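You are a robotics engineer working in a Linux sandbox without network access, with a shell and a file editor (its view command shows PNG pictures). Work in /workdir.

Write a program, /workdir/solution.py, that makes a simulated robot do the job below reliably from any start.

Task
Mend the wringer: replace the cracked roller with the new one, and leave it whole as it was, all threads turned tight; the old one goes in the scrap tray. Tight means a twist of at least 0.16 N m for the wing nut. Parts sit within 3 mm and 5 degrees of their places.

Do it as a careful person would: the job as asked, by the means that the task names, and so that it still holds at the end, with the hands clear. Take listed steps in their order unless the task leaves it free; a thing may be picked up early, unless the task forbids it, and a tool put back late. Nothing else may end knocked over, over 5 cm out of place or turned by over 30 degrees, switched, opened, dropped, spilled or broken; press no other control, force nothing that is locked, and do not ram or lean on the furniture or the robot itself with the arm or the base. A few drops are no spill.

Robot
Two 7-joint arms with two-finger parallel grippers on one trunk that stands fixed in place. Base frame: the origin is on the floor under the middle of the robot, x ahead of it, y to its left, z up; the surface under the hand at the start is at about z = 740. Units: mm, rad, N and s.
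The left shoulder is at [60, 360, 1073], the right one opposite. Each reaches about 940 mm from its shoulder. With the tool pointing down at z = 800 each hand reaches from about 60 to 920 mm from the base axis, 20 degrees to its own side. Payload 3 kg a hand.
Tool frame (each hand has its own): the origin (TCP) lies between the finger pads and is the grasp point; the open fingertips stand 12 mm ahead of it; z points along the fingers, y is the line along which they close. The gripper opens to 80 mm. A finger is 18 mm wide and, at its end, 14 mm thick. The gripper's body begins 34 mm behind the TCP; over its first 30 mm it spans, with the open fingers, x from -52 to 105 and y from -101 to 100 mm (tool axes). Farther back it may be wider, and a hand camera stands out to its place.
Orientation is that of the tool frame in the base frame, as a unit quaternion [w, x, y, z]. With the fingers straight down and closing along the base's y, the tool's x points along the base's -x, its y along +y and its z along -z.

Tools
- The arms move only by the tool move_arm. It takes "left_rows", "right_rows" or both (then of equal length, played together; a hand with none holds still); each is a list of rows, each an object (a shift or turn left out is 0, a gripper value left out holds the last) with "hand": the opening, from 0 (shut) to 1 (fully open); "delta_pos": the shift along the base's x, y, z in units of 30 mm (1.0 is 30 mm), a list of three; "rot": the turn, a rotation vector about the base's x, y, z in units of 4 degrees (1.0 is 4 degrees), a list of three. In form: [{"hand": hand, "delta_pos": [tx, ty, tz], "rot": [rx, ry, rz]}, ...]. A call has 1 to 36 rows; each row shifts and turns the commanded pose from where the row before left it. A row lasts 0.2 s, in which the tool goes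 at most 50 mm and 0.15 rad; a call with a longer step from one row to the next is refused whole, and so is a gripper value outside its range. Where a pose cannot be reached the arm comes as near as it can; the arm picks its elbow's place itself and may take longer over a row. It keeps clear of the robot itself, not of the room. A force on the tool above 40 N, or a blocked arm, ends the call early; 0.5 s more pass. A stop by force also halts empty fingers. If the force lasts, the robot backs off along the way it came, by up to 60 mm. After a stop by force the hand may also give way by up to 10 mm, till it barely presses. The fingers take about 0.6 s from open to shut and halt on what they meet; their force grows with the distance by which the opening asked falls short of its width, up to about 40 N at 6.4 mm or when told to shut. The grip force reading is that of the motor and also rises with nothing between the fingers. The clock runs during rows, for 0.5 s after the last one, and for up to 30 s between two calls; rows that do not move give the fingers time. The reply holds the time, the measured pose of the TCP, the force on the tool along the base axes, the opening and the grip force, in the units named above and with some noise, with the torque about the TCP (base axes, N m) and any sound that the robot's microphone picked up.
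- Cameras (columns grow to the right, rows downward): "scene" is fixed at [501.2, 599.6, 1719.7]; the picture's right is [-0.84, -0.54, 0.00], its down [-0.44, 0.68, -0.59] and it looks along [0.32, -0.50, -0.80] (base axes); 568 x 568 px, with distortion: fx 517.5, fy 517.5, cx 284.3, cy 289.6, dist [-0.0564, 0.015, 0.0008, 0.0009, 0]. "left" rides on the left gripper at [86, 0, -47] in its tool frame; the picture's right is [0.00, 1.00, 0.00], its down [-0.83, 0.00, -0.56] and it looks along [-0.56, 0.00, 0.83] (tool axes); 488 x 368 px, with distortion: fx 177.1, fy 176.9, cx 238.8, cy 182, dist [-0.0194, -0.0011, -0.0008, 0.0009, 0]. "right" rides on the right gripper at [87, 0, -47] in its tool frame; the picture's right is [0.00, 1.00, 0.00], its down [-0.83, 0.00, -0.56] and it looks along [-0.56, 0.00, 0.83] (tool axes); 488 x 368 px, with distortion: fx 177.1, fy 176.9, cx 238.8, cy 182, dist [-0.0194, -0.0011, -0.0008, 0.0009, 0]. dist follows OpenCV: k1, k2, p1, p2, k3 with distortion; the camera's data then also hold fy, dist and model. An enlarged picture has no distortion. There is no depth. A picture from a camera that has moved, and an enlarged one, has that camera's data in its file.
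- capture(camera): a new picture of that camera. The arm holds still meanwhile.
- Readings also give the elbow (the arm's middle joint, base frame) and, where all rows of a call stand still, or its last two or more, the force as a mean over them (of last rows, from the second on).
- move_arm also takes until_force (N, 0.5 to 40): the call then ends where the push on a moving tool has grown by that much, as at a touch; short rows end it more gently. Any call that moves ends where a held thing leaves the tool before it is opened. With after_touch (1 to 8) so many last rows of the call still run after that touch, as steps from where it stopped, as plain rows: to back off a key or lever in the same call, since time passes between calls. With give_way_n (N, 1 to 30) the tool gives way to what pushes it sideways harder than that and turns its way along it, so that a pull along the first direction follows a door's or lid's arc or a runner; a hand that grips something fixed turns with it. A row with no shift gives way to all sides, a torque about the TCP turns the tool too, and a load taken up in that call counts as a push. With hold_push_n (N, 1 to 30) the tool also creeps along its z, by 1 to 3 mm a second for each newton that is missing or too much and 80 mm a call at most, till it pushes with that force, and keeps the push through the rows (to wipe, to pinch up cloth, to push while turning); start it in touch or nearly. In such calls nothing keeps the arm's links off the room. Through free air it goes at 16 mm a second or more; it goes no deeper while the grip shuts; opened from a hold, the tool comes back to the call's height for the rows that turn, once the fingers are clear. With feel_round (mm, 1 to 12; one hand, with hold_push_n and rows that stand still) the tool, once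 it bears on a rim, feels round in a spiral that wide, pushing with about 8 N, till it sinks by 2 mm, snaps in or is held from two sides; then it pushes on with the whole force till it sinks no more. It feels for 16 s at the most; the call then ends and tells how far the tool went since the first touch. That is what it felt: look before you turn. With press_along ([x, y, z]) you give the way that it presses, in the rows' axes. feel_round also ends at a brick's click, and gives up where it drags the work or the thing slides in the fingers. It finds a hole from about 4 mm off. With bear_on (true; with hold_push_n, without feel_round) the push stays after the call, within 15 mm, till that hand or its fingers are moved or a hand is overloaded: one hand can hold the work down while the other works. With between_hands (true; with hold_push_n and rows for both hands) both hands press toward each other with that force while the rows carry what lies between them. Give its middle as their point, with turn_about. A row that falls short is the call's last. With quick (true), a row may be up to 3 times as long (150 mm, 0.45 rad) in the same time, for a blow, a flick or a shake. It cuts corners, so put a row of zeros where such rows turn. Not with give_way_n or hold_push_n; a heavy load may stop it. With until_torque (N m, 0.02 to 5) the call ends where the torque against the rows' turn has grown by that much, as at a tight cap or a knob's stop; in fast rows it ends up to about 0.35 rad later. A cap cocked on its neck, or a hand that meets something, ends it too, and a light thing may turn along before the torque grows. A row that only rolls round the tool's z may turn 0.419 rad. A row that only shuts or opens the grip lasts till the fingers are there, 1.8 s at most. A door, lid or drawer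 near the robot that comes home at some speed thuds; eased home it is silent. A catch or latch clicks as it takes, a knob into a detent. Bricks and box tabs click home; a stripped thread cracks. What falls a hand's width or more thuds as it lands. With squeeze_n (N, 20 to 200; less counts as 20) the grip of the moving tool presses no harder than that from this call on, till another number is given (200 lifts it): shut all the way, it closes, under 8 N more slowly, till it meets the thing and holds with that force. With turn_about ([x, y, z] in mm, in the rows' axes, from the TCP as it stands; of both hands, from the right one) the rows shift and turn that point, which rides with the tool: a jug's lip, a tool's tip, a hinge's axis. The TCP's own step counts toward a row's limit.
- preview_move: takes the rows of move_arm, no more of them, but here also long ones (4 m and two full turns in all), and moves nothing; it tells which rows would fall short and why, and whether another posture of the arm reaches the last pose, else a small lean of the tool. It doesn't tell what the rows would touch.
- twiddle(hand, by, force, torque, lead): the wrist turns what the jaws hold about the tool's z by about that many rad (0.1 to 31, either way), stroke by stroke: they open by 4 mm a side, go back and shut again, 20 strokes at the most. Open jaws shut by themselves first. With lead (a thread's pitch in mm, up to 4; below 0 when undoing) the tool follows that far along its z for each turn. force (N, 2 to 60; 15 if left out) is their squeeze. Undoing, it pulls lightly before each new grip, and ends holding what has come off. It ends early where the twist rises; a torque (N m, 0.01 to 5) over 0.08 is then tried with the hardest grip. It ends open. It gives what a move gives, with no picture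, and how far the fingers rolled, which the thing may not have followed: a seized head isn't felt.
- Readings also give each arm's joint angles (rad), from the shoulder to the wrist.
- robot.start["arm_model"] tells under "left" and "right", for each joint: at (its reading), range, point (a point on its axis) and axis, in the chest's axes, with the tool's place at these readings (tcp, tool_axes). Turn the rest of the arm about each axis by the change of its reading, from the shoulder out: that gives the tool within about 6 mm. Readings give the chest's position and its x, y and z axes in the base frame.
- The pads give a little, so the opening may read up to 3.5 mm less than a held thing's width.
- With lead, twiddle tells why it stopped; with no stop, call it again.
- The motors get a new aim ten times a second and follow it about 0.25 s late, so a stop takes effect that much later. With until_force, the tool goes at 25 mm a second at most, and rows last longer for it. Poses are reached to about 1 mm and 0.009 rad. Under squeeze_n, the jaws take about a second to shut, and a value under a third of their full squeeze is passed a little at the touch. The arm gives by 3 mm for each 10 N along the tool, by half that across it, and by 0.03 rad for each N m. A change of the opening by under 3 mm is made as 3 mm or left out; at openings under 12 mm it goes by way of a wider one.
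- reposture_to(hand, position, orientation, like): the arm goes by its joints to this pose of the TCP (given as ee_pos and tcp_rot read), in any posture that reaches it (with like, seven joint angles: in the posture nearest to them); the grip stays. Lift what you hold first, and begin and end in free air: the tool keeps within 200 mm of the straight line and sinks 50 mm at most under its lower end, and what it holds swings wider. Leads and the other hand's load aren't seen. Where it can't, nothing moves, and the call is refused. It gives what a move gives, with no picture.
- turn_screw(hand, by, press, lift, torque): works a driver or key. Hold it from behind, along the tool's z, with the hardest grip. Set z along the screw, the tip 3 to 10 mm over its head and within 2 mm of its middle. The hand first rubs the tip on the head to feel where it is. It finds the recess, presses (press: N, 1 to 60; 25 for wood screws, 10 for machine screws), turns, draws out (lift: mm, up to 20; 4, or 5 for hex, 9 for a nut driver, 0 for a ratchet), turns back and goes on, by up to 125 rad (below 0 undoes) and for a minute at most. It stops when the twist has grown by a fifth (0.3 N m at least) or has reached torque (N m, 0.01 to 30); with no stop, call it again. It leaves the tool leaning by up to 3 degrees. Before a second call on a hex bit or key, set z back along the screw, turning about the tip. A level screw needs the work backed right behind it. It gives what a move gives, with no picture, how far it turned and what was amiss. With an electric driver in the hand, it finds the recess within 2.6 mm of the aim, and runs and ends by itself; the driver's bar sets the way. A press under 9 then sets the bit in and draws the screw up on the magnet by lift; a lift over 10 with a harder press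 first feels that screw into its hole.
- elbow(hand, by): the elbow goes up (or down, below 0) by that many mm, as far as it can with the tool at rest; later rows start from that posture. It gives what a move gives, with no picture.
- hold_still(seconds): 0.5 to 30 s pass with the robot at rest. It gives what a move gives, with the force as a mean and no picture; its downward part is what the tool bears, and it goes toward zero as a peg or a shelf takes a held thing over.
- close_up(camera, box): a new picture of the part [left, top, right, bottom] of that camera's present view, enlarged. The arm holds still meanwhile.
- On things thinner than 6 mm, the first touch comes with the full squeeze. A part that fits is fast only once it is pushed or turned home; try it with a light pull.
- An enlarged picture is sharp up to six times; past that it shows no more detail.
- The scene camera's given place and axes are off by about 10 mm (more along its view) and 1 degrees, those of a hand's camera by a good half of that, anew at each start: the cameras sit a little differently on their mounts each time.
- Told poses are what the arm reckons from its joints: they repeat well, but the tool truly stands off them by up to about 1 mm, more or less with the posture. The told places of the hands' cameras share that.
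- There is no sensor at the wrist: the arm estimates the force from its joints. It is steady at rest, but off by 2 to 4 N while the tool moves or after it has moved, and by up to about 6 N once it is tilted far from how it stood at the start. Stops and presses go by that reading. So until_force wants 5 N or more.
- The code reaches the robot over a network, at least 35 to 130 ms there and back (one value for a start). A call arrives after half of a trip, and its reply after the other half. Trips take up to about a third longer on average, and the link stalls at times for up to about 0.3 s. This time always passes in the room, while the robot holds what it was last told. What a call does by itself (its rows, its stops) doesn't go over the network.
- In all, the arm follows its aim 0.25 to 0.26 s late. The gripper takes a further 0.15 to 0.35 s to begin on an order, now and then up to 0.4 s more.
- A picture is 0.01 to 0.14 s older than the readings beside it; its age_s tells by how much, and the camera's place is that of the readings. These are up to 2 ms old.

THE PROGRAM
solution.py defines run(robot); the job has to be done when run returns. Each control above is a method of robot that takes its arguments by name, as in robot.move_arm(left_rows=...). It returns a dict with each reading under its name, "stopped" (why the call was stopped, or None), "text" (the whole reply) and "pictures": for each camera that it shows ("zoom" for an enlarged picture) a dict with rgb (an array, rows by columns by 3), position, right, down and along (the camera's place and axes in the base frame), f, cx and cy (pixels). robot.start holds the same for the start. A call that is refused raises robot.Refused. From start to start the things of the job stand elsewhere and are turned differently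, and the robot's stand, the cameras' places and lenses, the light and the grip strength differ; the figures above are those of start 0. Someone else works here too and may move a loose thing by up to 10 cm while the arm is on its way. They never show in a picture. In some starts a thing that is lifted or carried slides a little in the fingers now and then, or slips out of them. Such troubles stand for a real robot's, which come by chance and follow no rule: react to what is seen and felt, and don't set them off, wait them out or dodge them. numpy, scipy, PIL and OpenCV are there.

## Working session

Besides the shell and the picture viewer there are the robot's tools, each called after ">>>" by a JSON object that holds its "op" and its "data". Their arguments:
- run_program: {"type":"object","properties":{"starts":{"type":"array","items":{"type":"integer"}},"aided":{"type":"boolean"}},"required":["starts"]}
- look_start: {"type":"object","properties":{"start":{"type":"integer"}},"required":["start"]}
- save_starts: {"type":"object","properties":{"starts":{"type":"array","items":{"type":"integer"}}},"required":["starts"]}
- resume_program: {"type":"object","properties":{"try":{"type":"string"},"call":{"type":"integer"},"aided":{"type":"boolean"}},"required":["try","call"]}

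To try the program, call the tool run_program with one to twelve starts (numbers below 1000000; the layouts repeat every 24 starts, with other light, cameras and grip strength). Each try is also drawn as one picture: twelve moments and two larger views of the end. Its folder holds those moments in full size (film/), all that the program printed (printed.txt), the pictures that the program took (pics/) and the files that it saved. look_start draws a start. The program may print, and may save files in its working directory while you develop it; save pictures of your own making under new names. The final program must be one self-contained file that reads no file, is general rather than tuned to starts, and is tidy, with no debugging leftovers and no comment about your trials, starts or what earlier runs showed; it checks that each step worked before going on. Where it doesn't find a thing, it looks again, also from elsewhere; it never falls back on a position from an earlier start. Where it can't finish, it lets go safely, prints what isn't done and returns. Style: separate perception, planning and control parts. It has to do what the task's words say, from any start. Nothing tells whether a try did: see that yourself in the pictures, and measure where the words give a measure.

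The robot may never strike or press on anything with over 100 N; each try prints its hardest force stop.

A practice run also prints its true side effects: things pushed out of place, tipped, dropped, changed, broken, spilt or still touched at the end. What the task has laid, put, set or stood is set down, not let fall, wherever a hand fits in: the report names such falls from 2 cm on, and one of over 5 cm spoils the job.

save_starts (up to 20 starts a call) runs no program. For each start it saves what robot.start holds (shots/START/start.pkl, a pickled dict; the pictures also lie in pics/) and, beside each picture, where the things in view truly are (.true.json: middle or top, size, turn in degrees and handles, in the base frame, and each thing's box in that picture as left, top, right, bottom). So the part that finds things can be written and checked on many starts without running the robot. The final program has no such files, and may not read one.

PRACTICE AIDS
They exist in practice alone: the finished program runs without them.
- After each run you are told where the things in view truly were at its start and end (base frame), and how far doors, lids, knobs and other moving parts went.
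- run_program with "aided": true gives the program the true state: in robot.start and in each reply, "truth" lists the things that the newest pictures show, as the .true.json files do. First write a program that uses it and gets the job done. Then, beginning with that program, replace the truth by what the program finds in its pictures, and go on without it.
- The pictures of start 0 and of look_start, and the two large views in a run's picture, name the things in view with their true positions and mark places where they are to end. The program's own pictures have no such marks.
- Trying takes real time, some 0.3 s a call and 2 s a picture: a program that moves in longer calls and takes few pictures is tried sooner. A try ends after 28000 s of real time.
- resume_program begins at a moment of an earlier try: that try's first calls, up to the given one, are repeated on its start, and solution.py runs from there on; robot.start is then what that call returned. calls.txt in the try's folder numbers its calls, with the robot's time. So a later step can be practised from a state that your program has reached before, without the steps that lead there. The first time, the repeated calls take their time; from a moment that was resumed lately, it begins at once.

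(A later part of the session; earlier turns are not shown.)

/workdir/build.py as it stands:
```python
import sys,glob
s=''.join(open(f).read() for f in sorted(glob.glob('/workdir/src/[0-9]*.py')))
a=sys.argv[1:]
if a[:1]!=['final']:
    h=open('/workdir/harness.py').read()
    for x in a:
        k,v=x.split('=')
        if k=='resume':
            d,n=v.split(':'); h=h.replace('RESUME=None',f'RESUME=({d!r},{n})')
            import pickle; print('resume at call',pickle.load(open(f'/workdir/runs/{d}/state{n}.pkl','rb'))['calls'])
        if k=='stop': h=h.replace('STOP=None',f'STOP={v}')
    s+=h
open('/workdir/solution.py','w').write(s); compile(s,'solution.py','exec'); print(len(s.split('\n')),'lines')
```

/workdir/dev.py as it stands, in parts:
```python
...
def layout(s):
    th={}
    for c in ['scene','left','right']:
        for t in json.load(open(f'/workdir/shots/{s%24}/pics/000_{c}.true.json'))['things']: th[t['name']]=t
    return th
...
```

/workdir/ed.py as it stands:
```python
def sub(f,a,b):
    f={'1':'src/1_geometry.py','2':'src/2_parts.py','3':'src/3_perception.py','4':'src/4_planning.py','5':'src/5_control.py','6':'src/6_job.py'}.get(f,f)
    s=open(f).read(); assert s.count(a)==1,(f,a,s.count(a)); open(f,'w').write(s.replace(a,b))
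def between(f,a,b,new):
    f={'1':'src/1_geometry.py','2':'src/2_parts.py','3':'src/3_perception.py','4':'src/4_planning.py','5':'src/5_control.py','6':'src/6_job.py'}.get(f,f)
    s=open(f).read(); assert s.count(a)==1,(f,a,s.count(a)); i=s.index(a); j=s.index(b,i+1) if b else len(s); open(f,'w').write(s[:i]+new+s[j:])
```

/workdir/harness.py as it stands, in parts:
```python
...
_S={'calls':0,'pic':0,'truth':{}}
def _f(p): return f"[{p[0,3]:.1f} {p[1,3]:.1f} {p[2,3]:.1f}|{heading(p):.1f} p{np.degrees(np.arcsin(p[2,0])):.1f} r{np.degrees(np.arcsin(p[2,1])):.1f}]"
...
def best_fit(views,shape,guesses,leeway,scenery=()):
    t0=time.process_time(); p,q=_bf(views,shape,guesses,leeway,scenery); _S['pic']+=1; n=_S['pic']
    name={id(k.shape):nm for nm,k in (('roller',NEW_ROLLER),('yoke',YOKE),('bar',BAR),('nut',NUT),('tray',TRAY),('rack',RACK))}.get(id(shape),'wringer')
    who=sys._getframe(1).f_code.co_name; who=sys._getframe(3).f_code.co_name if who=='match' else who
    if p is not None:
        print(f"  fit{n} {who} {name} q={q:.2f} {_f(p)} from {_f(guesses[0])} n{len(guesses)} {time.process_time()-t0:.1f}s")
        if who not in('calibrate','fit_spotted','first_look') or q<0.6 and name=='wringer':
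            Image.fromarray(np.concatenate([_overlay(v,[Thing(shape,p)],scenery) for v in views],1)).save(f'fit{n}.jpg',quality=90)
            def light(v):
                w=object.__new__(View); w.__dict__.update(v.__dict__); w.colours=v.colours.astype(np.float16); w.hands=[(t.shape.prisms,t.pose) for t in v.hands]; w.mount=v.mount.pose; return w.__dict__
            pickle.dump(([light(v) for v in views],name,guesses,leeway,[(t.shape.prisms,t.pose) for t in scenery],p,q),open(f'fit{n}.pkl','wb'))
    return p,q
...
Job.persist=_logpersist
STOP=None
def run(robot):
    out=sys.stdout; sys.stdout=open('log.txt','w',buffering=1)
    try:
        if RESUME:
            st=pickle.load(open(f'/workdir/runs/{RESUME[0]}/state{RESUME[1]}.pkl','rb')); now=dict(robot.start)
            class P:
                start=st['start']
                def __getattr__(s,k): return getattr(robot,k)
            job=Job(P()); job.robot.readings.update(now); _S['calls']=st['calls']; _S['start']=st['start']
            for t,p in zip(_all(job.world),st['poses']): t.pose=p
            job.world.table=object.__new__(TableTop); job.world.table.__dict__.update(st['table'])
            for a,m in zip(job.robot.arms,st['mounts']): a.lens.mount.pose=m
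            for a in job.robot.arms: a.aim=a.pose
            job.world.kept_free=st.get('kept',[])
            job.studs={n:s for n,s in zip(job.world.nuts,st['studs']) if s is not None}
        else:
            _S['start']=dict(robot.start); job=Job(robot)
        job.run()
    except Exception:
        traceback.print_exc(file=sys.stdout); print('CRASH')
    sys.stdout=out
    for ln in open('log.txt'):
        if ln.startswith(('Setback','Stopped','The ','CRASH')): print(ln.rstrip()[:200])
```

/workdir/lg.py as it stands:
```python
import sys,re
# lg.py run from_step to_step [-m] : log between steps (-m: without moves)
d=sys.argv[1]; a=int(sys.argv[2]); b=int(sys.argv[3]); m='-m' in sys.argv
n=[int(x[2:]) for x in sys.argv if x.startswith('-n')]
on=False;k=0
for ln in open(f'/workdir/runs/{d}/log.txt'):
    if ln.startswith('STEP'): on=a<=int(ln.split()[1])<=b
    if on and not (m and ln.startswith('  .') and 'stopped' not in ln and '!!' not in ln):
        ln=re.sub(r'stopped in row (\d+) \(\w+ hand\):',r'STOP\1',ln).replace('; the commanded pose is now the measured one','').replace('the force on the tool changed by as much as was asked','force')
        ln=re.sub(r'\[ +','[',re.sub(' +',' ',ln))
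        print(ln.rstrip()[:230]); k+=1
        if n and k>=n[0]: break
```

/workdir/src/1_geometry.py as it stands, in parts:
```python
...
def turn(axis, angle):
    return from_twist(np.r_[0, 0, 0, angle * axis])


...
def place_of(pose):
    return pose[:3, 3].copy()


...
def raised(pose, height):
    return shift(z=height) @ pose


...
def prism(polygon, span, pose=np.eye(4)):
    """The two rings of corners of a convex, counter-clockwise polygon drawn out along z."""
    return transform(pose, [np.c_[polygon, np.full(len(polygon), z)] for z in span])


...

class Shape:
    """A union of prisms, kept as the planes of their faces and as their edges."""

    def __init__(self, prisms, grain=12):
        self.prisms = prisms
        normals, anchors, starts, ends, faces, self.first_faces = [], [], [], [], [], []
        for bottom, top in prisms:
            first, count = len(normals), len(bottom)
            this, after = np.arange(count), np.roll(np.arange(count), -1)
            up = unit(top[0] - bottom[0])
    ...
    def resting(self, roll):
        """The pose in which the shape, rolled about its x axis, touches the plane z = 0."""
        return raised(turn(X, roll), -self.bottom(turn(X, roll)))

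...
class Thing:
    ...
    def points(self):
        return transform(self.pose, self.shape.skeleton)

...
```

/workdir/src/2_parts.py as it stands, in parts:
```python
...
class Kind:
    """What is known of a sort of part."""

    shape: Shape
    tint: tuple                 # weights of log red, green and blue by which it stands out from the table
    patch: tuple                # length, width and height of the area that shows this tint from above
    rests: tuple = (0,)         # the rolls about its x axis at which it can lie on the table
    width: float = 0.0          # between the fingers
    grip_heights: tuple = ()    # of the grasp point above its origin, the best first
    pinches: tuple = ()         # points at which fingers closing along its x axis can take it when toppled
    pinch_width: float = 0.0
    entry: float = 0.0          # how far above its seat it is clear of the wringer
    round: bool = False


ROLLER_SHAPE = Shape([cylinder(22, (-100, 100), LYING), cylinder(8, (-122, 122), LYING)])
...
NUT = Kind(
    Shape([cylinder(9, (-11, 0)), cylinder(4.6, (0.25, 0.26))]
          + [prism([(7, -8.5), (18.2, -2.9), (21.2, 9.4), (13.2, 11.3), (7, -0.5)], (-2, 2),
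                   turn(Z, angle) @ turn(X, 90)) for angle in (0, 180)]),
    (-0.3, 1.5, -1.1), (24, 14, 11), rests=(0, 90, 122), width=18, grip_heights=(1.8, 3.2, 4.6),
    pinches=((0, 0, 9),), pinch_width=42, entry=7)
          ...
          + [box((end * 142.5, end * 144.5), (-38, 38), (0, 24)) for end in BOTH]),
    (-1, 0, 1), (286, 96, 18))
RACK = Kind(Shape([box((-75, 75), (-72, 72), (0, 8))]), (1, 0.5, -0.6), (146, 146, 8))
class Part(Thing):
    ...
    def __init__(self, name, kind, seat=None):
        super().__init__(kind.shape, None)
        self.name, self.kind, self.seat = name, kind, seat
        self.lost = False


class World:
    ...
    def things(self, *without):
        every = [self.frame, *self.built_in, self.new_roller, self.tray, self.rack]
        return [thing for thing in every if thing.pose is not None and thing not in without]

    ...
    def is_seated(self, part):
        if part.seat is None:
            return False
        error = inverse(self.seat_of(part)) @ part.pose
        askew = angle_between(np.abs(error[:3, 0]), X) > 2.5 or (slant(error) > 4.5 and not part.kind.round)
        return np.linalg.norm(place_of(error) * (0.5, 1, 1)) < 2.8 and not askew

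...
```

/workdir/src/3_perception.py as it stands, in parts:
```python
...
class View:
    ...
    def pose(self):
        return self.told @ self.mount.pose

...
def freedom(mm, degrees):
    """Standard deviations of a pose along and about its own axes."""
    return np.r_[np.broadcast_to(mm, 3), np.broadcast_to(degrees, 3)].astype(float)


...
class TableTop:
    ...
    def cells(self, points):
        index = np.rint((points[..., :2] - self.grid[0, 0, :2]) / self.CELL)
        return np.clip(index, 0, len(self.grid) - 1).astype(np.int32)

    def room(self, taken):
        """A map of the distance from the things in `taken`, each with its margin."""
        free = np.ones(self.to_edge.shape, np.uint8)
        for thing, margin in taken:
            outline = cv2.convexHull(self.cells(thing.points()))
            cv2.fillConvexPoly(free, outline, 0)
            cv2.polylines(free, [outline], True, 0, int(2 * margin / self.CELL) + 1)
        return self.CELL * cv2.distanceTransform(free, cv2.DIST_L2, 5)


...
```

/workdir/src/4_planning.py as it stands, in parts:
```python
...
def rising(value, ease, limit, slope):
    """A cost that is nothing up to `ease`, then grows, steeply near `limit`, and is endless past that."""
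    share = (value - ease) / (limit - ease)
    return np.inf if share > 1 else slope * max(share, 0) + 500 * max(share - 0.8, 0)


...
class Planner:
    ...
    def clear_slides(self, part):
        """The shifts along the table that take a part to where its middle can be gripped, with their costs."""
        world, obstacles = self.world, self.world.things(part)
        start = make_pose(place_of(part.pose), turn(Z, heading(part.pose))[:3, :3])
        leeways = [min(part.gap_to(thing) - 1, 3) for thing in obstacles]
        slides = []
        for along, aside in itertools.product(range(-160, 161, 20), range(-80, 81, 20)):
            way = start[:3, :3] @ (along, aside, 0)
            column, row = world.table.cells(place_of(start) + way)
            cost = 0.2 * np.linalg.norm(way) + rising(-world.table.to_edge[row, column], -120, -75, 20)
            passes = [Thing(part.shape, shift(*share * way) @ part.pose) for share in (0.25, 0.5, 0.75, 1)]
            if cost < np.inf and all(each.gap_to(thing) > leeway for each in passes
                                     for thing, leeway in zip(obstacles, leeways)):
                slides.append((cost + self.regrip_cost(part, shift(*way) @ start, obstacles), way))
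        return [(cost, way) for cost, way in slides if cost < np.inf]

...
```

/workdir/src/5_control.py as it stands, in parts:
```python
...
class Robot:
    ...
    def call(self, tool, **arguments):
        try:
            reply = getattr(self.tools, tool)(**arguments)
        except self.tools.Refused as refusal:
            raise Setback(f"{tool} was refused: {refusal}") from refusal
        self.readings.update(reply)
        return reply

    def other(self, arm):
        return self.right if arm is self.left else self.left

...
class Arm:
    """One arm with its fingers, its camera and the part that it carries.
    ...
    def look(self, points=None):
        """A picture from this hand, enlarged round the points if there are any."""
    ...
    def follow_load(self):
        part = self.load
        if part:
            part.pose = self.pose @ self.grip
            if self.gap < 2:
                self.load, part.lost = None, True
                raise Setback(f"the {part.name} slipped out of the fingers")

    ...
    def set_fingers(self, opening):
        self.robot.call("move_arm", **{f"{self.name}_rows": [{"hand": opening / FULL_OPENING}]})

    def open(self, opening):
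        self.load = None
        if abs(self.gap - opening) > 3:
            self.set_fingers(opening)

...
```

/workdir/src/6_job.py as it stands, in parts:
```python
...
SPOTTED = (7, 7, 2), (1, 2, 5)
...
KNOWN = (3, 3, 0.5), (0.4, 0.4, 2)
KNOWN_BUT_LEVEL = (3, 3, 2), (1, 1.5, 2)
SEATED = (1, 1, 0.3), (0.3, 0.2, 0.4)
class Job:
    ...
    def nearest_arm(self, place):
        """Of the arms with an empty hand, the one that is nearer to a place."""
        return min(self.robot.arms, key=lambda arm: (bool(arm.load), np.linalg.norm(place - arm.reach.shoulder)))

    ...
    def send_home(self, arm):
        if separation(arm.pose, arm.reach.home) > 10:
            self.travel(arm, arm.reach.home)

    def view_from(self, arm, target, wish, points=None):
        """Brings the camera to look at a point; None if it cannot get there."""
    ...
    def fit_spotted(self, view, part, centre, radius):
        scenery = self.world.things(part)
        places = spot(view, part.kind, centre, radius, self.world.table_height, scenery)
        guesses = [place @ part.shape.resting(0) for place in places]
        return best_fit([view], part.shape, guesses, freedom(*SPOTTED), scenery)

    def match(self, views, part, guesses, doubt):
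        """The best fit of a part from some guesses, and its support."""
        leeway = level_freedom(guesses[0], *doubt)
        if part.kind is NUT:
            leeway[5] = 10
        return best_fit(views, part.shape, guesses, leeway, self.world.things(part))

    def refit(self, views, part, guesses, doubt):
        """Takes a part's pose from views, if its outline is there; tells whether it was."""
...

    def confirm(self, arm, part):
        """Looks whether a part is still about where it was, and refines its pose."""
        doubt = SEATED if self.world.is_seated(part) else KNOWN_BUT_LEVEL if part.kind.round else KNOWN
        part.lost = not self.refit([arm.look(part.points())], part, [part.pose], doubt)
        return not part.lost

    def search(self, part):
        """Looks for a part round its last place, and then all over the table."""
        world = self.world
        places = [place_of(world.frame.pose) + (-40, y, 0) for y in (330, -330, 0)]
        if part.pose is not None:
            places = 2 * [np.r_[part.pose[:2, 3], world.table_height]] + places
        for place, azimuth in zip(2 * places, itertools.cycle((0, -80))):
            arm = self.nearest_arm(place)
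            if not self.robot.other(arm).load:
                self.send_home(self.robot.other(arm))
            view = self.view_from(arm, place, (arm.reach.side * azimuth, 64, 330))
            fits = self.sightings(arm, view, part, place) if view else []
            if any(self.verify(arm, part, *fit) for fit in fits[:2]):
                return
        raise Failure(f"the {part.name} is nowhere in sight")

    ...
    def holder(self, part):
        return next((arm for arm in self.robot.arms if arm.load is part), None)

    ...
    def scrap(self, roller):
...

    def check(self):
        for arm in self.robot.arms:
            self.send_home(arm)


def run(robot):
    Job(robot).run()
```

```bash
cd /workdir && cat > /tmp/e.py <<'EOF'
from ed import *
sub('1','''class Shape:
''','''def rounded_rectangle(length, width, radius):
    centres = np.array([(1, 1), (-1, 1), (-1, -1), (1, -1)]) * (length / 2 - radius, width / 2 - radius)
    angles = np.radians(90 * np.arange(4)[:, None] + np.linspace(0, 90, 5))
    return (centres[:, None] + radius * np.dstack([np.cos(angles), np.sin(angles)])).reshape(-1, 2)


class Shape:
''')
sub('2','''    round: bool = False
''','''    round: bool = False
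    rim: Shape = None           # what shows in pictures, if its shape does not
''')
sub('2','''    (-1, 0, 1), (286, 96, 18))''','''    (-1, 0, 1), (286, 96, 18), rim=Shape([prism(rounded_rectangle(290, 100, 14), (23, 24))]))''')
sub('2','''        self.name, self.kind, self.seat = name, kind, seat
''','''        self.name, self.kind, self.seat = name, kind, seat
        self.outline = kind.rim or kind.shape
''')
sub('6','''        return best_fit([view], part.shape, guesses, freedom(*SPOTTED), scenery)''','''        return best_fit([view], part.outline, guesses, freedom(*SPOTTED), scenery)''')
sub('6','''        return best_fit(views, part.shape, guesses, leeway, self.world.things(part))

    def refit''','''        return best_fit(views, part.outline, guesses, leeway, self.world.things(part))

    def refit''')
sub('harness.py',"name={id(k.shape):nm","name={id(k.rim or k.shape):nm")
EOF
python3 /tmp/e.py; grep -n -B3 "left the tool" runs/02[012]*/log.txt runs/01[5-9]*/log.txt | cut -c1-210 | head -70; grep -h "rack" runs/022*/log.txt | head -40 | cut -c1-150
```

```text
runs/021_start34/log.txt-216-  .212 t353 l n1 [770.4  48.  910. ] y-90.0 F[1.  0.  1.6] Tz0.07 g33.7 j7=-1.02 
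runs/021_start34/log.txt-217-  .213 t355 l n11 [770.   47.8 952.3] y-90.0 F[ 1.2  0.  -2.7] Tz-0.22 g33.7 j7=-1.03 
runs/021_start34/log.txt-218-  fit36 inspect_grip bar q=0.99 [770.4 48.1 947.9|89.8 p-0.0 r0.1] from [770.9 48.1 948.5|89.9 p-0.2 r0.1] n5 0.3s
runs/021_start34/log.txt:219:  .215 t359 l n16 [616.1 -20.1 847.8] y-90.0 F[0.7 1.4 0.9] Tz0.08 g0.0 j7=-0.73 stopped in row 13 (left hand): the held thing left the tool; the commanded pose is now the measured 
--
runs/021_start34/log.txt-366-  .374 t650 l n1 [649.  183.3 753.2] y-32.6 F[ 1.1 -0.5  0.5] Tz0.02 g17.0 j7=-0.19 
runs/021_start34/log.txt-367-  .375 t652 l n7 [649.7 183.3 778.3] y-32.6 F[ 0.6 -0.2  0.5] Tz-0.16 g17.0 j7=-0.20 
runs/021_start34/log.txt-368-  fit69 inspect_grip nut q=0.96 [649.6 183.2 775.3|147.1 p-0.5 r0.3] from [649.7 183.7 775.7|147.3 p0.1 r0.1] n3 0.4s
runs/021_start34/log.txt:369:  .377 t656 l n24 [673.5 183.8 959.6] y-10.6 F[ 0.  -1.5  0.1] Tz0.04 g0.0 j7=0.12 stopped in row 11 (left hand): the held thing left the tool; the commanded pose is now the measure
--
runs/022_start25/log.txt-358-  .366 t616 l n1 [664.9 459.2 753.6] y44.9 F[-0.1  0.6  1.1] Tz0.15 g17.0 j7=0.37 
runs/022_start25/log.txt-359-  .367 t618 l n7 [665.  458.4 778.4] y44.9 F[ 0.4 -1.2  1.1] Tz-0.05 g17.0 j7=0.39 
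runs/022_start25/log.txt-360-  fit72 inspect_grip nut q=0.92 [665.2 459.3 775.6|44.9 p0.7 r0.3] from [665.5 458.8 775.5|45.0 p0.3 r-0.2] n3 0.4s
runs/022_start25/log.txt:361:  .369 t620 l n24 [664.7 459.  905.2] y44.9 F[-0.4  0.2  0.2] Tz0.03 g0.0 j7=0.47 stopped in row 6 (left hand): the held thing left the tool; the commanded pose is now the measured 
--
runs/022_start33/log.txt-244-  .236 t404 r n4 [719.5 -41.2 879. ] y90.2 F[0.2 1.5 0.3] Tz-0.01 g66.1 j7=-0.98 
runs/022_start33/log.txt-245-  .237 t406 r n8 [719.8 -41.3 846.8] y90.2 F[2.3 1.2 1.7] Tz-0.04 g66.1 j7=-0.97 
runs/022_start33/log.txt-246-  .238 t408 r n1 [719.7 -41.3 847. ] y90.0 F[2.3 2.4 1.6] Tz0.04 g43.4 j7=-0.97 
runs/022_start33/log.txt:247:  .239 t410 r n20 [720.3 -40.4 887.2] y90.2 F[0.1 0.6 1.3] Tz-0.10 g25.5 j7=-0.98 stopped in row 11 (right hand): the held thing left the tool; the commanded pose is now the measure
runs/022_start33/log.txt:248:Setback (put the cracked roller in the scrap tray): stopped in row 11 (right hand): the held thing left the tool; the commanded pose is now the measured one.
--
runs/022_start41/log.txt-285-  .276 t489 r n1 [615.  112.6 764.1] y-6.9 F[0.  0.9 2.6] Tz-0.01 g43.7 j7=0.84 
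runs/022_start41/log.txt-286-  .277 t491 r n7 [615.  112.1 788.8] y-6.9 F[-0.2  0.9 -5.4] Tz0.08 g43.7 j7=0.84 
runs/022_start41/log.txt-287-  fit52 inspect_grip roller q=0.94 [626.7 110.5 788.0|173.2 p-0.3 r0.1] from [626.9 111.2 787.7|173.0 p0.5 r0.1] n5 0.6s
runs/022_start41/log.txt:288:  .279 t494 r n23 [614.8 111.8 882.3] y-7.0 F[0.9 1.6 0.4] Tz0.06 g11.0 j7=0.84 stopped in row 4 (right hand): the held thing left the tool; the commanded pose is now the measured o
runs/022_start41/log.txt:289:Setback (fit the new roller): stopped in row 4 (right hand): the held thing left the tool; the commanded pose is now the measured one.
--
runs/022_start41/log.txt-379-  .383 t659 l n1 [602.6 271.5 753.6] y-105.0 F[ 0.5  0.4 -1.6] Tz0.03 g17.1 j7=-1.46 
runs/022_start41/log.txt-380-  .384 t661 l n7 [602.5 271.1 778.3] y-105.0 F[ 0.7  0.6 -2.5] Tz0.03 g17.1 j7=-1.47 
runs/022_start41/log.txt-381-  fit73 inspect_grip nut q=0.97 [601.7 269.5 774.8|-105.0 p0.7 r0.6] from [601.3 270.1 775.0|-105.1 p0.2 r-0.5] n3 0.4s
runs/022_start41/log.txt:382:  .386 t666 l n32 [654.9 164.9 959.6] y-29.7 F[ 1.1  0.6 -1.6] Tz0.14 g0.0 j7=-0.14 stopped in row 18 (left hand): the held thing left the tool; the commanded pose is now the measur
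--
runs/015_start26/log.txt-155-  .142 t288 r n8 [770.3 -84.3 938.6] y156.6 F[-0.4  2.  -0.7] Tz-0.14 g16.1 j7=-2.21 
runs/015_start26/log.txt-156-  .143 t289 r n2 [770.7 -84.9 941.6] y156.3 F[ 0.7  0.3 -2. ] Tz-0.22 g16.1 j7=-2.20 
runs/015_start26/log.txt-157-  .144 t290 r n3 [770.2 -84.9 966.8] y156.3 F[ 0.3  0.7 -0.7] Tz-0.10 g16.1 j7=-2.21 
runs/015_start26/log.txt:158:  .145 t294 r n18 [ 775.2 -483.9  785.3] y131.7 F[0.2 0.7 0.4] Tz-0.14 g0.0 j7=-2.32 stopped in row 18 (right hand): the held thing left the tool; the commanded pose is now the meas
  fit23 fit_spotted rack q=0.75 [809.5 320.7 742.5|0.3 p-1.0 r0.4] from [813.3 318.9 740.7|0.0 p0.0 r0.0] n3 0.2s
  fit24 fit_spotted rack q=0.50 [633.0 -398.5 741.2|-179.7 p-0.9 r0.5] from [621.0 -380.3 740.7|160.0 p0.0 r0.0] n2 0.1s
  fit25 fit_spotted rack q=0.90 [811.2 318.6 742.1|89.8 p1.0 r-0.7] from [818.2 319.4 740.7|80.0 p0.0 r0.0] n3 0.2s
  fit26 fit_spotted rack q=0.55 [632.7 -382.7 740.8|-176.0 p0.2 r0.2] from [618.4 -380.9 740.7|160.0 p0.0 r0.0] n3 0.2s
STEP 5 put the cracked roller in the scrap tray call 234 t=390.2
  fit23 fit_spotted rack q=0.81 [759.1 316.3 740.1|0.2 p0.1 r0.0] from [757.0 319.1 740.0|0.0 p0.0 r0.0] n3 0.2s
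  fit24 fit_spotted rack q=0.42 [580.7 -395.0 740.2|89.1 p1.9 r-0.2] from [576.6 -350.0 740.0|160.0 p0.0 r0.0] n3 0.2s
  fit25 fit_spotted rack q=0.66 [758.5 323.0 741.2|-0.0 p-0.0 r-0.2] from [760.0 318.9 740.0|0.0 p0.0 r0.0] n3 0.2s
  fit26 fit_spotted rack q=0.52 [583.0 -353.1 738.1|-179.6 p1.1 r-0.2] from [569.5 -349.1 740.0|160.0 p0.0 r0.0] n3 0.2s
STEP 5 put the cracked roller in the scrap tray call 235 t=407.2
  fit23 fit_spotted rack q=0.82 [758.9 365.8 739.0|0.3 p-0.2 r0.0] from [763.1 366.6 739.3|0.0 p0.0 r0.0] n3 0.2s
  fit24 fit_spotted rack q=0.23 [627.1 -221.9 741.9|44.3 p2.1 r-0.2] from [556.9 -354.3 739.3|60.0 p0.0 r0.0] n3 0.2s
  fit25 fit_spotted rack q=0.57 [758.6 365.5 739.4|-0.1 p0.1 r-0.0] from [756.7 366.4 739.3|0.0 p0.0 r0.0] n3 0.2s
  fit26 fit_spotted rack q=0.52 [578.2 -549.6 739.0|88.7 p1.7 r0.3] from [248.4 -260.6 739.3|80.0 p0.0 r0.0] n3 0.2s
STEP 5 put the cracked roller in the scrap tray call 233 t=406.1
  fit23 fit_spotted rack q=0.77 [808.8 368.4 741.0|-0.2 p0.3 r0.5] from [810.8 367.5 739.8|0.0 p0.0 r0.0] n3 0.2s
  fit24 fit_spotted rack q=0.70 [630.2 -545.4 740.6|89.7 p-3.0 r0.0] from [634.8 -152.6 739.8|120.0 p0.0 r0.0] n3 0.2s
  fit25 fit_spotted rack q=0.82 [810.9 368.5 740.0|89.4 p1.4 r-0.7] from [626.8 -52.8 739.8|140.0 p0.0 r0.0] n3 0.2s
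  fit26 fit_spotted rack q=0.62 [632.7 -554.1 741.0|-0.8 p0.6 r-0.4] from [631.1 -145.9 739.8|20.0 p0.0 r0.0] n3 0.2s
STEP 5 put the cracked roller in the scrap tray call 233 t=391.8
  fit23 fit_spotted rack q=0.94 [758.9 267.4 743.1|89.9 p0.7 r-2.1] from [758.9 270.2 741.0|80.0 p0.0 r0.0] n3 0.2s
  fit24 fit_spotted rack q=0.41 [583.8 -414.4 741.7|89.7 p-0.2 r0.1] from [590.7 -391.6 741.0|80.0 p0.0 r0.0] n3 0.2s
  fit25 fit_spotted rack q=0.79 [759.9 269.0 743.0|-1.8 p-2.0 r-0.7] from [758.6 262.8 741.0|0.0 p0.0 r0.0] n3 0.2s
  fit26 fit_spotted rack q=0.62 [581.1 -647.9 741.1|89.2 p-1.3 r0.0] from [586.5 -424.4 741.0|60.0 p0.0 r0.0] n3 0.2s
STEP 5 put the cracked roller in the scrap tray call 232 t=382.1
  fit23 fit_spotted rack q=0.82 [758.2 323.0 739.2|0.1 p-0.2 r-0.0] from [763.2 323.2 739.5|0.0 p0.0 r0.0] n3 0.2s
  fit24 fit_spotted rack q=0.41 [581.8 -471.4 739.5|90.1 p0.4 r0.0] from [586.3 -204.5 739.5|100.0 p0.0 r0.0] n3 0.2s
  fit25 fit_spotted rack q=0.84 [758.9 322.2 739.0|0.4 p-0.4 r-0.0] from [767.0 318.5 739.5|0.0 p0.0 r0.0] n3 0.2s
  fit26 fit_spotted rack q=0.56 [585.6 -469.7 742.9|0.6 p2.3 r-0.6] from [582.8 -202.2 739.5|100.0 p0.0 r0.0] n3 0.2s
STEP 5 put the cracked roller in the scrap tray call 240 t=398.2
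Setback (put the cracked roller in the scrap tray): the cracked roller came down on the tray's rim.
Setback (put the cracked roller in the scrap tray): the cracked roller came down on the tray's rim.
Setback (put the cracked roller in the scrap tray): the cracked roller came down on the tray's rim.
Setback (put the cracked roller in the scrap tray): the cracked roller came down on the tray's rim.
Setback (put the cracked roller in the scrap tray): the cracked roller came down on the tray's rim.
Setback (put the cracked roller in the scrap tray): the cracked roller came down on the tray's rim.
The right hand could not withdraw: no room on the table for the cracked roller.
Stopped: could not put the cracked roller in the scrap tray. Not done: put the cracked roller in the scrap tray; fit the new roller; fit the bearing y
  fit23 fit_spotted rack q=0.64 [761.9 242.7 740.2|20.8 p2.0 r0.3] from [582.2 -171.1 740.7|80.0 p0.0 r0.0] n3 0.2s
  fit24 fit_spotted rack q=0.38 [582.9 -409.6 740.3|90.2 p0.0 r0.2] from [589.6 -389.4 740.7|80.0 p0.0 r0.0] n3 0.2s
```

```bash
cd /workdir && cat > /tmp/a.py <<'EOF'
exec(open('/workdir/dev.py').read())
for s in range(24):
    L=layout(s); c=np.array(L['pressure bar']['centre'])
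    print(s, c[:2], 'new',np.array(L['new roller']['centre'])-[c[0],c[1],740], round(L['new roller']['yaw']), 'tray', np.array(L['scrap']['top'])-[c[0],c[1],740], round(L['scrap']['yaw']), [k for k in L if k not in ('pressure bar','new roller','scrap')] if s==0 else '')
EOF
python3 /tmp/a.py
```

```text
0 [770.   0.] new [-92. 302.  26.] -142 tray [  65. -327.    4.] 9 ['bearing yoke', 'wing nut', 'cracked roller', 'wringer crank']
1 [720.   0.] new [-125.  209.   22.] 73 tray [  70. -268.    4.] 19 
2 [770.  50.] new [-194.  353.   22.] -85 tray [   3. -332.    4.] 5 
3 [720.   0.] new [-19. 194.  22.] 10 tray [ 140. -235.    4.] 30 
4 [770.   0.] new [ 78. 334.  30.] -13 tray [ 124. -289.    4.] 2 
5 [720.  50.] new [100. 294.  30.] -23 tray [  61. -373.    4.] 6 
6 [770.  50.] new [-33. 288.  30.] 8 tray [  45. -341.    4.] -5 
7 [720. -50.] new [-85. 228.  22.] 161 tray [ 113. -332.    4.] 14 
8 [720.   0.] new [118. 200.  22.] 1 tray [ -31. -325.    4.] 11 
9 [720. -50.] new [ -9. 332.  30.] 21 tray [ 117. -335.    4.] -1 
10 [770.  50.] new [-74. 354.  22.] 78 tray [  50. -332.    4.] -25 
11 [720.   0.] new [-93. 331.  22.] 107 tray [ -14. -369.    4.] -2 
12 [770.  50.] new [ 80. 240.  30.] -81 tray [  83. -366.    4.] -5 
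13 [720. 100.] new [-81. 344.  27.] 134 tray [  16. -323.    4.] -14 
14 [ 720. -100.] new [-82. 141.  22.] 97 tray [ -32. -305.    4.] -16 
15 [720.  50.] new [-91. 433.  22.] 73 tray [ 121. -359.    4.] -17 
16 [720. -50.] new [  5. 413.  29.] 81 tray [  51. -323.    4.] 24 
17 [ 720. -100.] new [-50. 228.  22.] -7 tray [  -8. -294.    4.] 8 
18 [720. -50.] new [-146.  364.   22.] 87 tray [  75. -316.    4.] -5 
19 [770. -50.] new [-65. 306.  28.] 165 tray [   3. -322.    4.] -11 
20 [ 720. -100.] new [-84. 320.  27.] -30 tray [ -26. -295.    4.] -16 
21 [ 720. -100.] new [-36. 189.  22.] 22 tray [  33. -336.    4.] 10 
22 [720. -50.] new [ 91. 331.  30.] -166 tray [  -8. -341.    4.] -28 
23 [720. -50.] new [ 70. 328.  30.] 0 tray [  68. -353.    4.] -1 
```

View /workdir/start0/pics/000_scene.png

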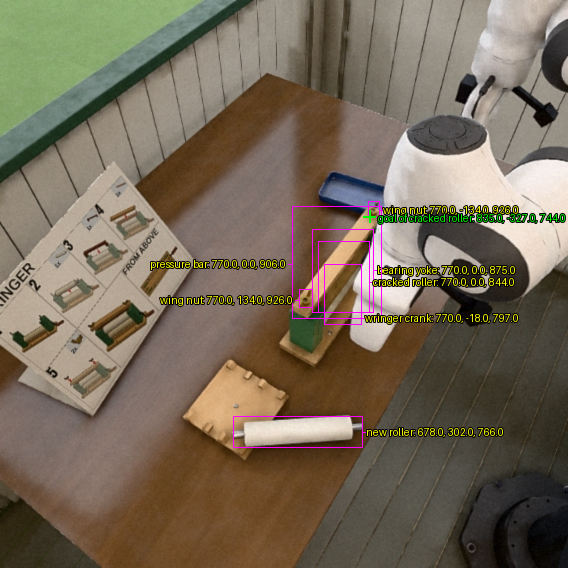

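```bash
cd /workdir && for s in 24 29 30 33 36; do echo == $s; grep "fit_spotted roller" runs/022_start$s/log.txt | cut -c1-120; python3 lg.py 022_start$s 6 6 -m | head -9 | cut -c1-170; done
```

```text
== 24
  fit15 fit_spotted roller q=0.91 [677.8 299.6 763.6|37.8 p1.0 r-0.1] from [682.3 307.9 762.7|43.3 p0.0 r0.0] n3 0.2s
  fit16 fit_spotted roller q=0.77 [418.5 -690.3 762.0|74.4 p-0.3 r-0.0] from [782.0 -339.3 762.7|166.0 p0.0 r0.0] n3 0.2
  fit17 fit_spotted roller q=0.96 [680.1 298.7 763.2|36.8 p0.4 r0.0] from [687.2 300.4 762.7|36.1 p0.0 r0.0] n3 0.2s
  fit18 fit_spotted roller q=0.57 [713.4 -285.2 762.5|88.9 p-0.8 r0.1] from [715.4 -291.9 762.7|86.6 p0.0 r0.0] n3 0.2s
STEP 6 fit the new roller call 254 t=433.8
 fit49 confirm roller q=1.00 [676.9 300.4 767.4|37.8 p2.7 r-0.0] from [680.1 298.7 763.2|36.8 p0.4 r0.0] n1 0.1s
 fit50 inspect_grip roller q=0.99 [677.1 300.0 792.3|37.8 p2.9 r-0.2] from [676.9 300.5 792.9|37.7 p2.6 r-0.1] n5 0.3s
 fit51 inspect_grip roller q=1.00 [770.9 -1.9 920.5|-89.9 p0.3 r12.1] from [771.3 -1.9 921.0|-90.0 p0.2 r12.1] n5 0.3s
 fit52 sight roller q=0.77 [771.5 -1.1 920.2|-89.9 p0.3 r12.0] from [770.9 -1.0 920.7|-90.0 p0.2 r12.0] n1 0.1s
 .274 t483 l n18 [769.7 -11.5 874.9] y-90.2 F[-1.4 1.9 -4.4] Tz0.16 g43.0 j7=-0.83 STOP10 force; the commanded pose now lies on the row's line, as far along as t
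 .275 t485 l n10 [770. -11.4 850.8] y-89.8 F[-0.6 3.1 -1.6] Tz0.04 g43.0 j7=-0.82 STOP9 force; the commanded pose now lies on the row's line, as far along as th
 .278 t491 l n18 [769.4 -11.4 845.9] y-90.3 F[0.5 -1.8 -1.2] Tz0.15 g43.0 j7=-0.83 STOP18 force; the commanded pose now lies on the row's line, as far along as t
 fit53 sight roller q=1.00 [769.9 -0.7 845.2|-90.3 p0.2 r12.0] from [770.3 -0.0 844.6|-90.2 p-0.2 r12.0] n1 0.1s
== 29
  fit15 fit_spotted roller q=0.93 [823.2 344.2 761.3|156.2 p-1.2 r-0.0] from [836.1 339.6 761.3|158.8 p0.0 r0.0] n3 0.2s
  fit16 fit_spotted roller q=0.52 [1040.9 188.5 760.6|71.9 p-1.0 r0.0] from [1045.9 190.7 761.3|65.0 p0.0 r0.0] n3 0.2s
  fit17 fit_spotted roller q=0.92 [826.0 341.5 760.8|156.5 p-1.8 r-0.0] from [841.7 335.4 761.3|158.8 p0.0 r0.0] n3 0.2s
  fit18 fit_spotted roller q=0.54 [604.7 -590.4 760.9|0.4 p1.1 r0.1] from [609.4 -583.6 761.3|0.0 p0.0 r0.0] n3 0.2s
STEP 6 fit the new roller call 253 t=453.0
 fit49 confirm roller q=0.98 [819.6 344.3 770.1|156.7 p0.4 r0.0] from [823.2 344.2 761.3|156.2 p-1.2 r0.0] n1 0.1s
 fit50 confirm roller q=0.97 [819.3 344.3 769.9|156.8 p0.4 r0.1] from [819.6 344.3 770.1|156.7 p0.4 r0.0] n1 0.1s
 fit51 inspect_grip roller q=1.00 [819.6 344.8 795.4|156.7 p0.0 r0.2] from [819.3 344.1 795.1|156.8 p0.4 r0.2] n5 0.4s
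 fit52 inspect_grip roller q=1.00 [720.2 50.6 919.3|90.1 p-0.5 r0.4] from [719.5 50.4 919.1|90.1 p-0.0 r0.4] n5 0.3s
 fit53 sight roller q=0.74 [719.7 51.1 918.3|89.7 p0.2 r-0.2] from [720.0 50.2 918.8|89.7 p0.1 r-0.2] n1 0.1s
 .275 t494 l n19 [720.2 36.7 845.1] y-90.5 F[0.5 1.2 -4.7] Tz-0.05 g43.7 j7=-0.92 STOP18 force; the commanded pose now lies on the row's line, as far along as t
 fit54 sight roller q=0.96 [718.9 48.3 843.8|89.9 p0.2 r0.3] from [719.9 49.9 843.8|89.7 p-0.1 r0.4] n1 0.1s
 done [718.9 48.3 843.8|89.9 p0.2 r0.3] truth [([720.0, 49.0, 844.0], -90.0, 2)]
== 30
  fit15 fit_spotted roller q=0.81 [739.2 338.9 761.8|6.7 p1.9 r-0.2] from [751.8 340.5 761.8|7.2 p0.0 r0.0] n3 0.2s
  fit16 fit_spotted roller q=0.35 [579.0 -547.1 762.1|89.5 p-0.3 r-0.0] from [759.8 -295.6 761.8|151.6 p0.0 r0.0] n3 0.2
  fit17 fit_spotted roller q=0.84 [740.5 335.9 761.5|7.4 p2.0 r-0.0] from [755.8 336.2 761.8|7.2 p0.0 r0.0] n3 0.2s
  fit18 fit_spotted roller q=0.46 [650.1 -594.4 762.2|179.5 p0.2 r-0.2] from [656.1 -584.9 761.8|166.0 p0.0 r0.0] n3 0.2
STEP 6 fit the new roller call 262 t=445.8
 fit53 confirm roller q=1.00 [735.4 338.0 771.6|7.7 p-0.5 r0.4] from [740.5 335.9 761.5|7.4 p2.0 r0.0] n1 0.1s
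 fit54 confirm roller q=1.00 [734.1 337.8 772.0|7.6 p-0.3 r0.0] from [735.4 338.0 771.6|7.7 p-0.5 r0.0] n1 0.1s
 fit55 inspect_grip roller q=1.00 [733.2 337.7 796.3|7.7 p0.2 r0.0] from [733.4 337.6 797.2|7.7 p-0.3 r0.0] n5 0.4s
 fit56 inspect_grip roller q=1.00 [770.3 48.4 919.7|-90.0 p0.1 r6.0] from [770.1 48.5 920.5|-89.9 p-0.3 r6.0] n5 0.4s
 fit57 sight roller q=0.76 [770.0 46.4 918.1|-89.9 p0.4 r6.1] from [770.2 49.2 920.1|-89.9 p-0.3 r6.1] n1 0.1s
 .284 t485 l n19 [770.3 40. 846.6] y-89.9 F[-2.4 0.2 -2.1] Tz0.01 g43.5 j7=-0.91 STOP18 force; the commanded pose now lies on the row's line, as far along as t
 fit58 sight roller q=0.93 [769.7 49.5 844.6|-90.1 p0.3 r5.8] from [770.2 50.0 843.8|-90.0 p0.1 r5.9] n1 0.1s
 done [769.7 49.5 844.6|-90.1 p0.3 r5.8] truth [([770.0, 50.0, 844.0], -90.0, 6)]
== 33
  fit15 fit_spotted roller q=0.93 [713.7 278.6 763.4|21.0 p0.8 r-0.1] from [719.2 281.9 762.7|21.7 p0.0 r0.0] n3 0.2s
  fit16 fit_spotted roller q=0.34 [783.9 -383.6 762.6|159.8 p-0.1 r0.0] from [786.6 -384.4 762.7|158.8 p0.0 r0.0] n3 0.2
  fit17 fit_spotted roller q=0.90 [715.1 276.2 763.5|21.5 p1.1 r-0.1] from [716.7 277.9 762.7|21.7 p0.0 r0.0] n3 0.2s
  fit18 fit_spotted roller q=0.71 [681.9 -115.1 762.8|91.3 p0.5 r0.0] from [681.9 -115.9 762.7|93.9 p0.0 r0.0] n3 0.2s
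STEP 6 fit the new roller call 270 t=459.7
 fit56 confirm roller q=1.00 [709.4 280.3 770.2|20.9 p0.5 r0.0] from [713.7 278.6 763.4|21.0 p0.8 r0.0] n1 0.1s
 fit57 confirm roller q=1.00 [709.6 280.1 770.6|20.9 p0.2 r0.0] from [709.4 280.3 770.2|20.9 p0.5 r0.0] n1 0.1s
 fit58 inspect_grip roller q=1.00 [708.9 279.4 795.5|20.9 p0.1 r-0.3] from [709.1 279.8 795.3|20.8 p0.3 r-0.1] n5 0.6s
 fit59 inspect_grip roller q=1.00 [720.6 -50.5 920.5|-89.7 p0.0 r6.2] from [720.9 -50.7 920.4|-89.8 p0.2 r6.1] n5 0.4s
 fit60 sight roller q=0.75 [721.0 -52.3 921.6|-89.7 p-0.1 r5.9] from [720.7 -50.7 921.0|-89.8 p-0.2 r5.9] n1 0.1s
 .292 t527 l n18 [720.7 -61.1 845.8] y-90.2 F[-0.9 0. -3.3] Tz0.19 g43.4 j7=-0.74 STOP18 force; the commanded pose now lies on the row's line, as far along as t
 fit61 sight roller q=0.98 [719.5 -52.7 844.7|-90.0 p0.1 r5.9] from [721.2 -51.3 845.0|-90.2 p0.1 r5.9] n1 0.1s
 done [719.5 -52.7 844.7|-90.0 p0.1 r5.9] truth [([719.0, -51.0, 844.0], -90.0, 11)]
== 36
  fit15 fit_spotted roller q=0.91 [856.4 290.2 762.3|94.5 p-0.1 r0.0] from [860.4 287.5 762.4|93.9 p0.0 r0.0] n3 0.2s
  fit16 fit_spotted roller q=0.36 [802.6 -302.8 763.8|18.8 p-0.2 r0.0] from [804.3 -305.2 762.4|14.4 p0.0 r0.0] n3 0.2s
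  fit17 fit_spotted roller q=0.87 [858.1 286.2 761.7|92.6 p-1.2 r0.0] from [864.4 283.2 762.4|93.9 p0.0 r0.0] n3 0.2s
  fit18 fit_spotted roller q=0.60 [737.9 -24.5 762.3|95.0 p-0.2 r-0.0] from [657.6 -584.4 762.4|166.0 p0.0 r0.0] n3 0.2s
STEP 6 fit the new roller call 264 t=459.0
 fit53 confirm roller q=0.68 [852.3 291.1 764.5|97.7 p1.0 r-12.1] from [856.4 290.2 762.3|94.5 p-0.1 r-12.0] n1 0.1s
 fit54 inspect_grip roller q=0.99 [851.3 291.2 795.6|99.1 p4.8 r-12.3] from [852.7 292.1 789.2|97.7 p1.5 r-12.2] n5 0.4s
 fit55 inspect_grip roller q=0.79 [771.3 51.1 920.1|90.4 p0.5 r-6.3] from [771.3 50.5 920.0|90.4 p0.5 r-6.4] n5 0.3s
 fit56 sight roller q=0.73 [771.1 50.4 920.4|90.0 p0.4 r-6.1] from [770.8 50.3 920.1|90.0 p0.3 r-6.1] n1 0.1s
 .284 t495 l n19 [770.6 38.1 840.2] y-90.7 F[-0.1 -0.5 -0.5] Tz0.20 g43.3 j7=-0.96 STOP19 force; the commanded pose now lies on the row's line, as far along as t
 fit57 sight roller q=0.94 [771.1 48.3 845.2|89.9 p0.0 r-6.2] from [770.5 50.1 845.2|90.0 p-0.2 r-6.2] n1 0.1s
 done [771.1 48.3 845.2|89.9 p0.0 r-6.2] truth [([771.0, 49.0, 844.0], -90.0, 7)]
```

```bash
cd /workdir && cat > /tmp/e.py <<'EOF'
from ed import *
sub('3','''    def room(self, taken):''','''    def margin(self, point):
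        """How far a point lies inside the table's edges."""
        column, row = self.cells(point)
        return self.to_edge[row, column]

    def room(self, taken):''')
sub('4','''            column, row = world.table.cells(place_of(start) + way)
            cost = 0.2 * np.linalg.norm(way) + rising(-world.table.to_edge[row, column], -120, -75, 20)
''','''            cost = 0.2 * np.linalg.norm(way) + rising(-world.table.margin(place_of(start) + way), -120, -75, 20)
''')
sub('6','''        guesses = [place @ part.shape.resting(0) for place in places]
        return best_fit''','''        guesses = [place @ part.shape.resting(0) for place in places if self.world.table.margin(place_of(place)) > 0]
        return best_fit''')
between('6','''    def confirm(self, arm, part):''','''    def search(self''','''    def confirm(self, arm, part):
        """Looks whether a part is still about where it was, and refines its pose."""
        guesses, doubt = [part.pose], KNOWN
        if self.world.is_seated(part):
            doubt = SEATED
        elif part.kind.round:
            guesses, doubt = [part.pose, raised(part.pose, RACK.patch[2])], KNOWN_BUT_LEVEL
        part.lost = not self.refit([arm.look(part.points())], part, guesses, doubt)
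        return not part.lost

''')
between('6','''    def check(self):''','''def run(robot)''','''    def check(self):
        """Takes a last look at the tray and withdraws."""
        roller, tray = self.world.old_roller, self.world.tray
        arm = self.holder(roller) or self.nearest_arm(place_of(tray.pose))
        self.send_home(self.robot.other(arm))
        if not arm.load:
            view = self.view_from(arm, place_of(tray.pose), (0, 64, 260), tray.points())
            for part in (tray, roller):
                if not (view and self.refit([view], part, [part.pose], KNOWN)):
                    self.search(part)
        self.scrap(roller)
        for arm in self.robot.arms:
            self.send_home(arm)


''')
sub('harness.py','''STOP=None
''','''STOP=None
SEQ=None
DRILL=None
_steps=Job.steps
def _seqsteps(self):
    s=_steps(self); return [s[k] for k in SEQ] if SEQ else s
Job.steps=_seqsteps
_play=Arm.play
def _drillplay(self,poses,**until):
    part=self.load
    if DRILL and part and len(poses)>4 and sys._getframe(2).f_code.co_name in('travel','view_from') and _S.get('dropped')!=_S['k']:
        rng=_S.setdefault('rng',np.random.default_rng(int(abs(_S['start']['left_ee_pos'][0]*10+_S['start']['right_ee_pos'][1]*1e4))+DRILL[2]))
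        if rng.random()<DRILL[part.kind is not NUT]/100:
            _S['dropped']=_S['k']; n=rng.integers(2,len(poses)-1)
            _play(self,poses[:n]); print('DRILL drop',part.name,_f(part.pose))
            tw=poses[n]@turn(X,rng.uniform(-8,8))@turn(Y,rng.uniform(-8,8)) if part.kind is NUT else poses[n]
            rows=self.rows([poses[n-1],poses[n-1],tw,tw]); rows[self.name+'_rows'][0]['hand']=(self.gap+9)/80
            try: self.robot.call('move_arm',**rows)
            except Setback as e: print('drill',e)
            self.aim=self.pose; self.set_fingers(0); self.follow_load()
            poses=poses[n:]
    return _play(self,poses,**until)
Arm.play=_drillplay
''')
sub('build.py',"        if k=='stop':","        if k in('seq','drill'): h=h.replace(k.upper()+'=None',f'{k.upper()}=[{v}]')\n        if k=='stop':")
sub('harness.py',"('Setback','Stopped','The ','CRASH')","('Setback','Stopped','The ','CRASH','DRILL')")
EOF
python3 /tmp/e.py; python3 build.py seq=0,1,9,2,10,1,9,2,10 drill=80,0,0
```

```text
1929 lines
```

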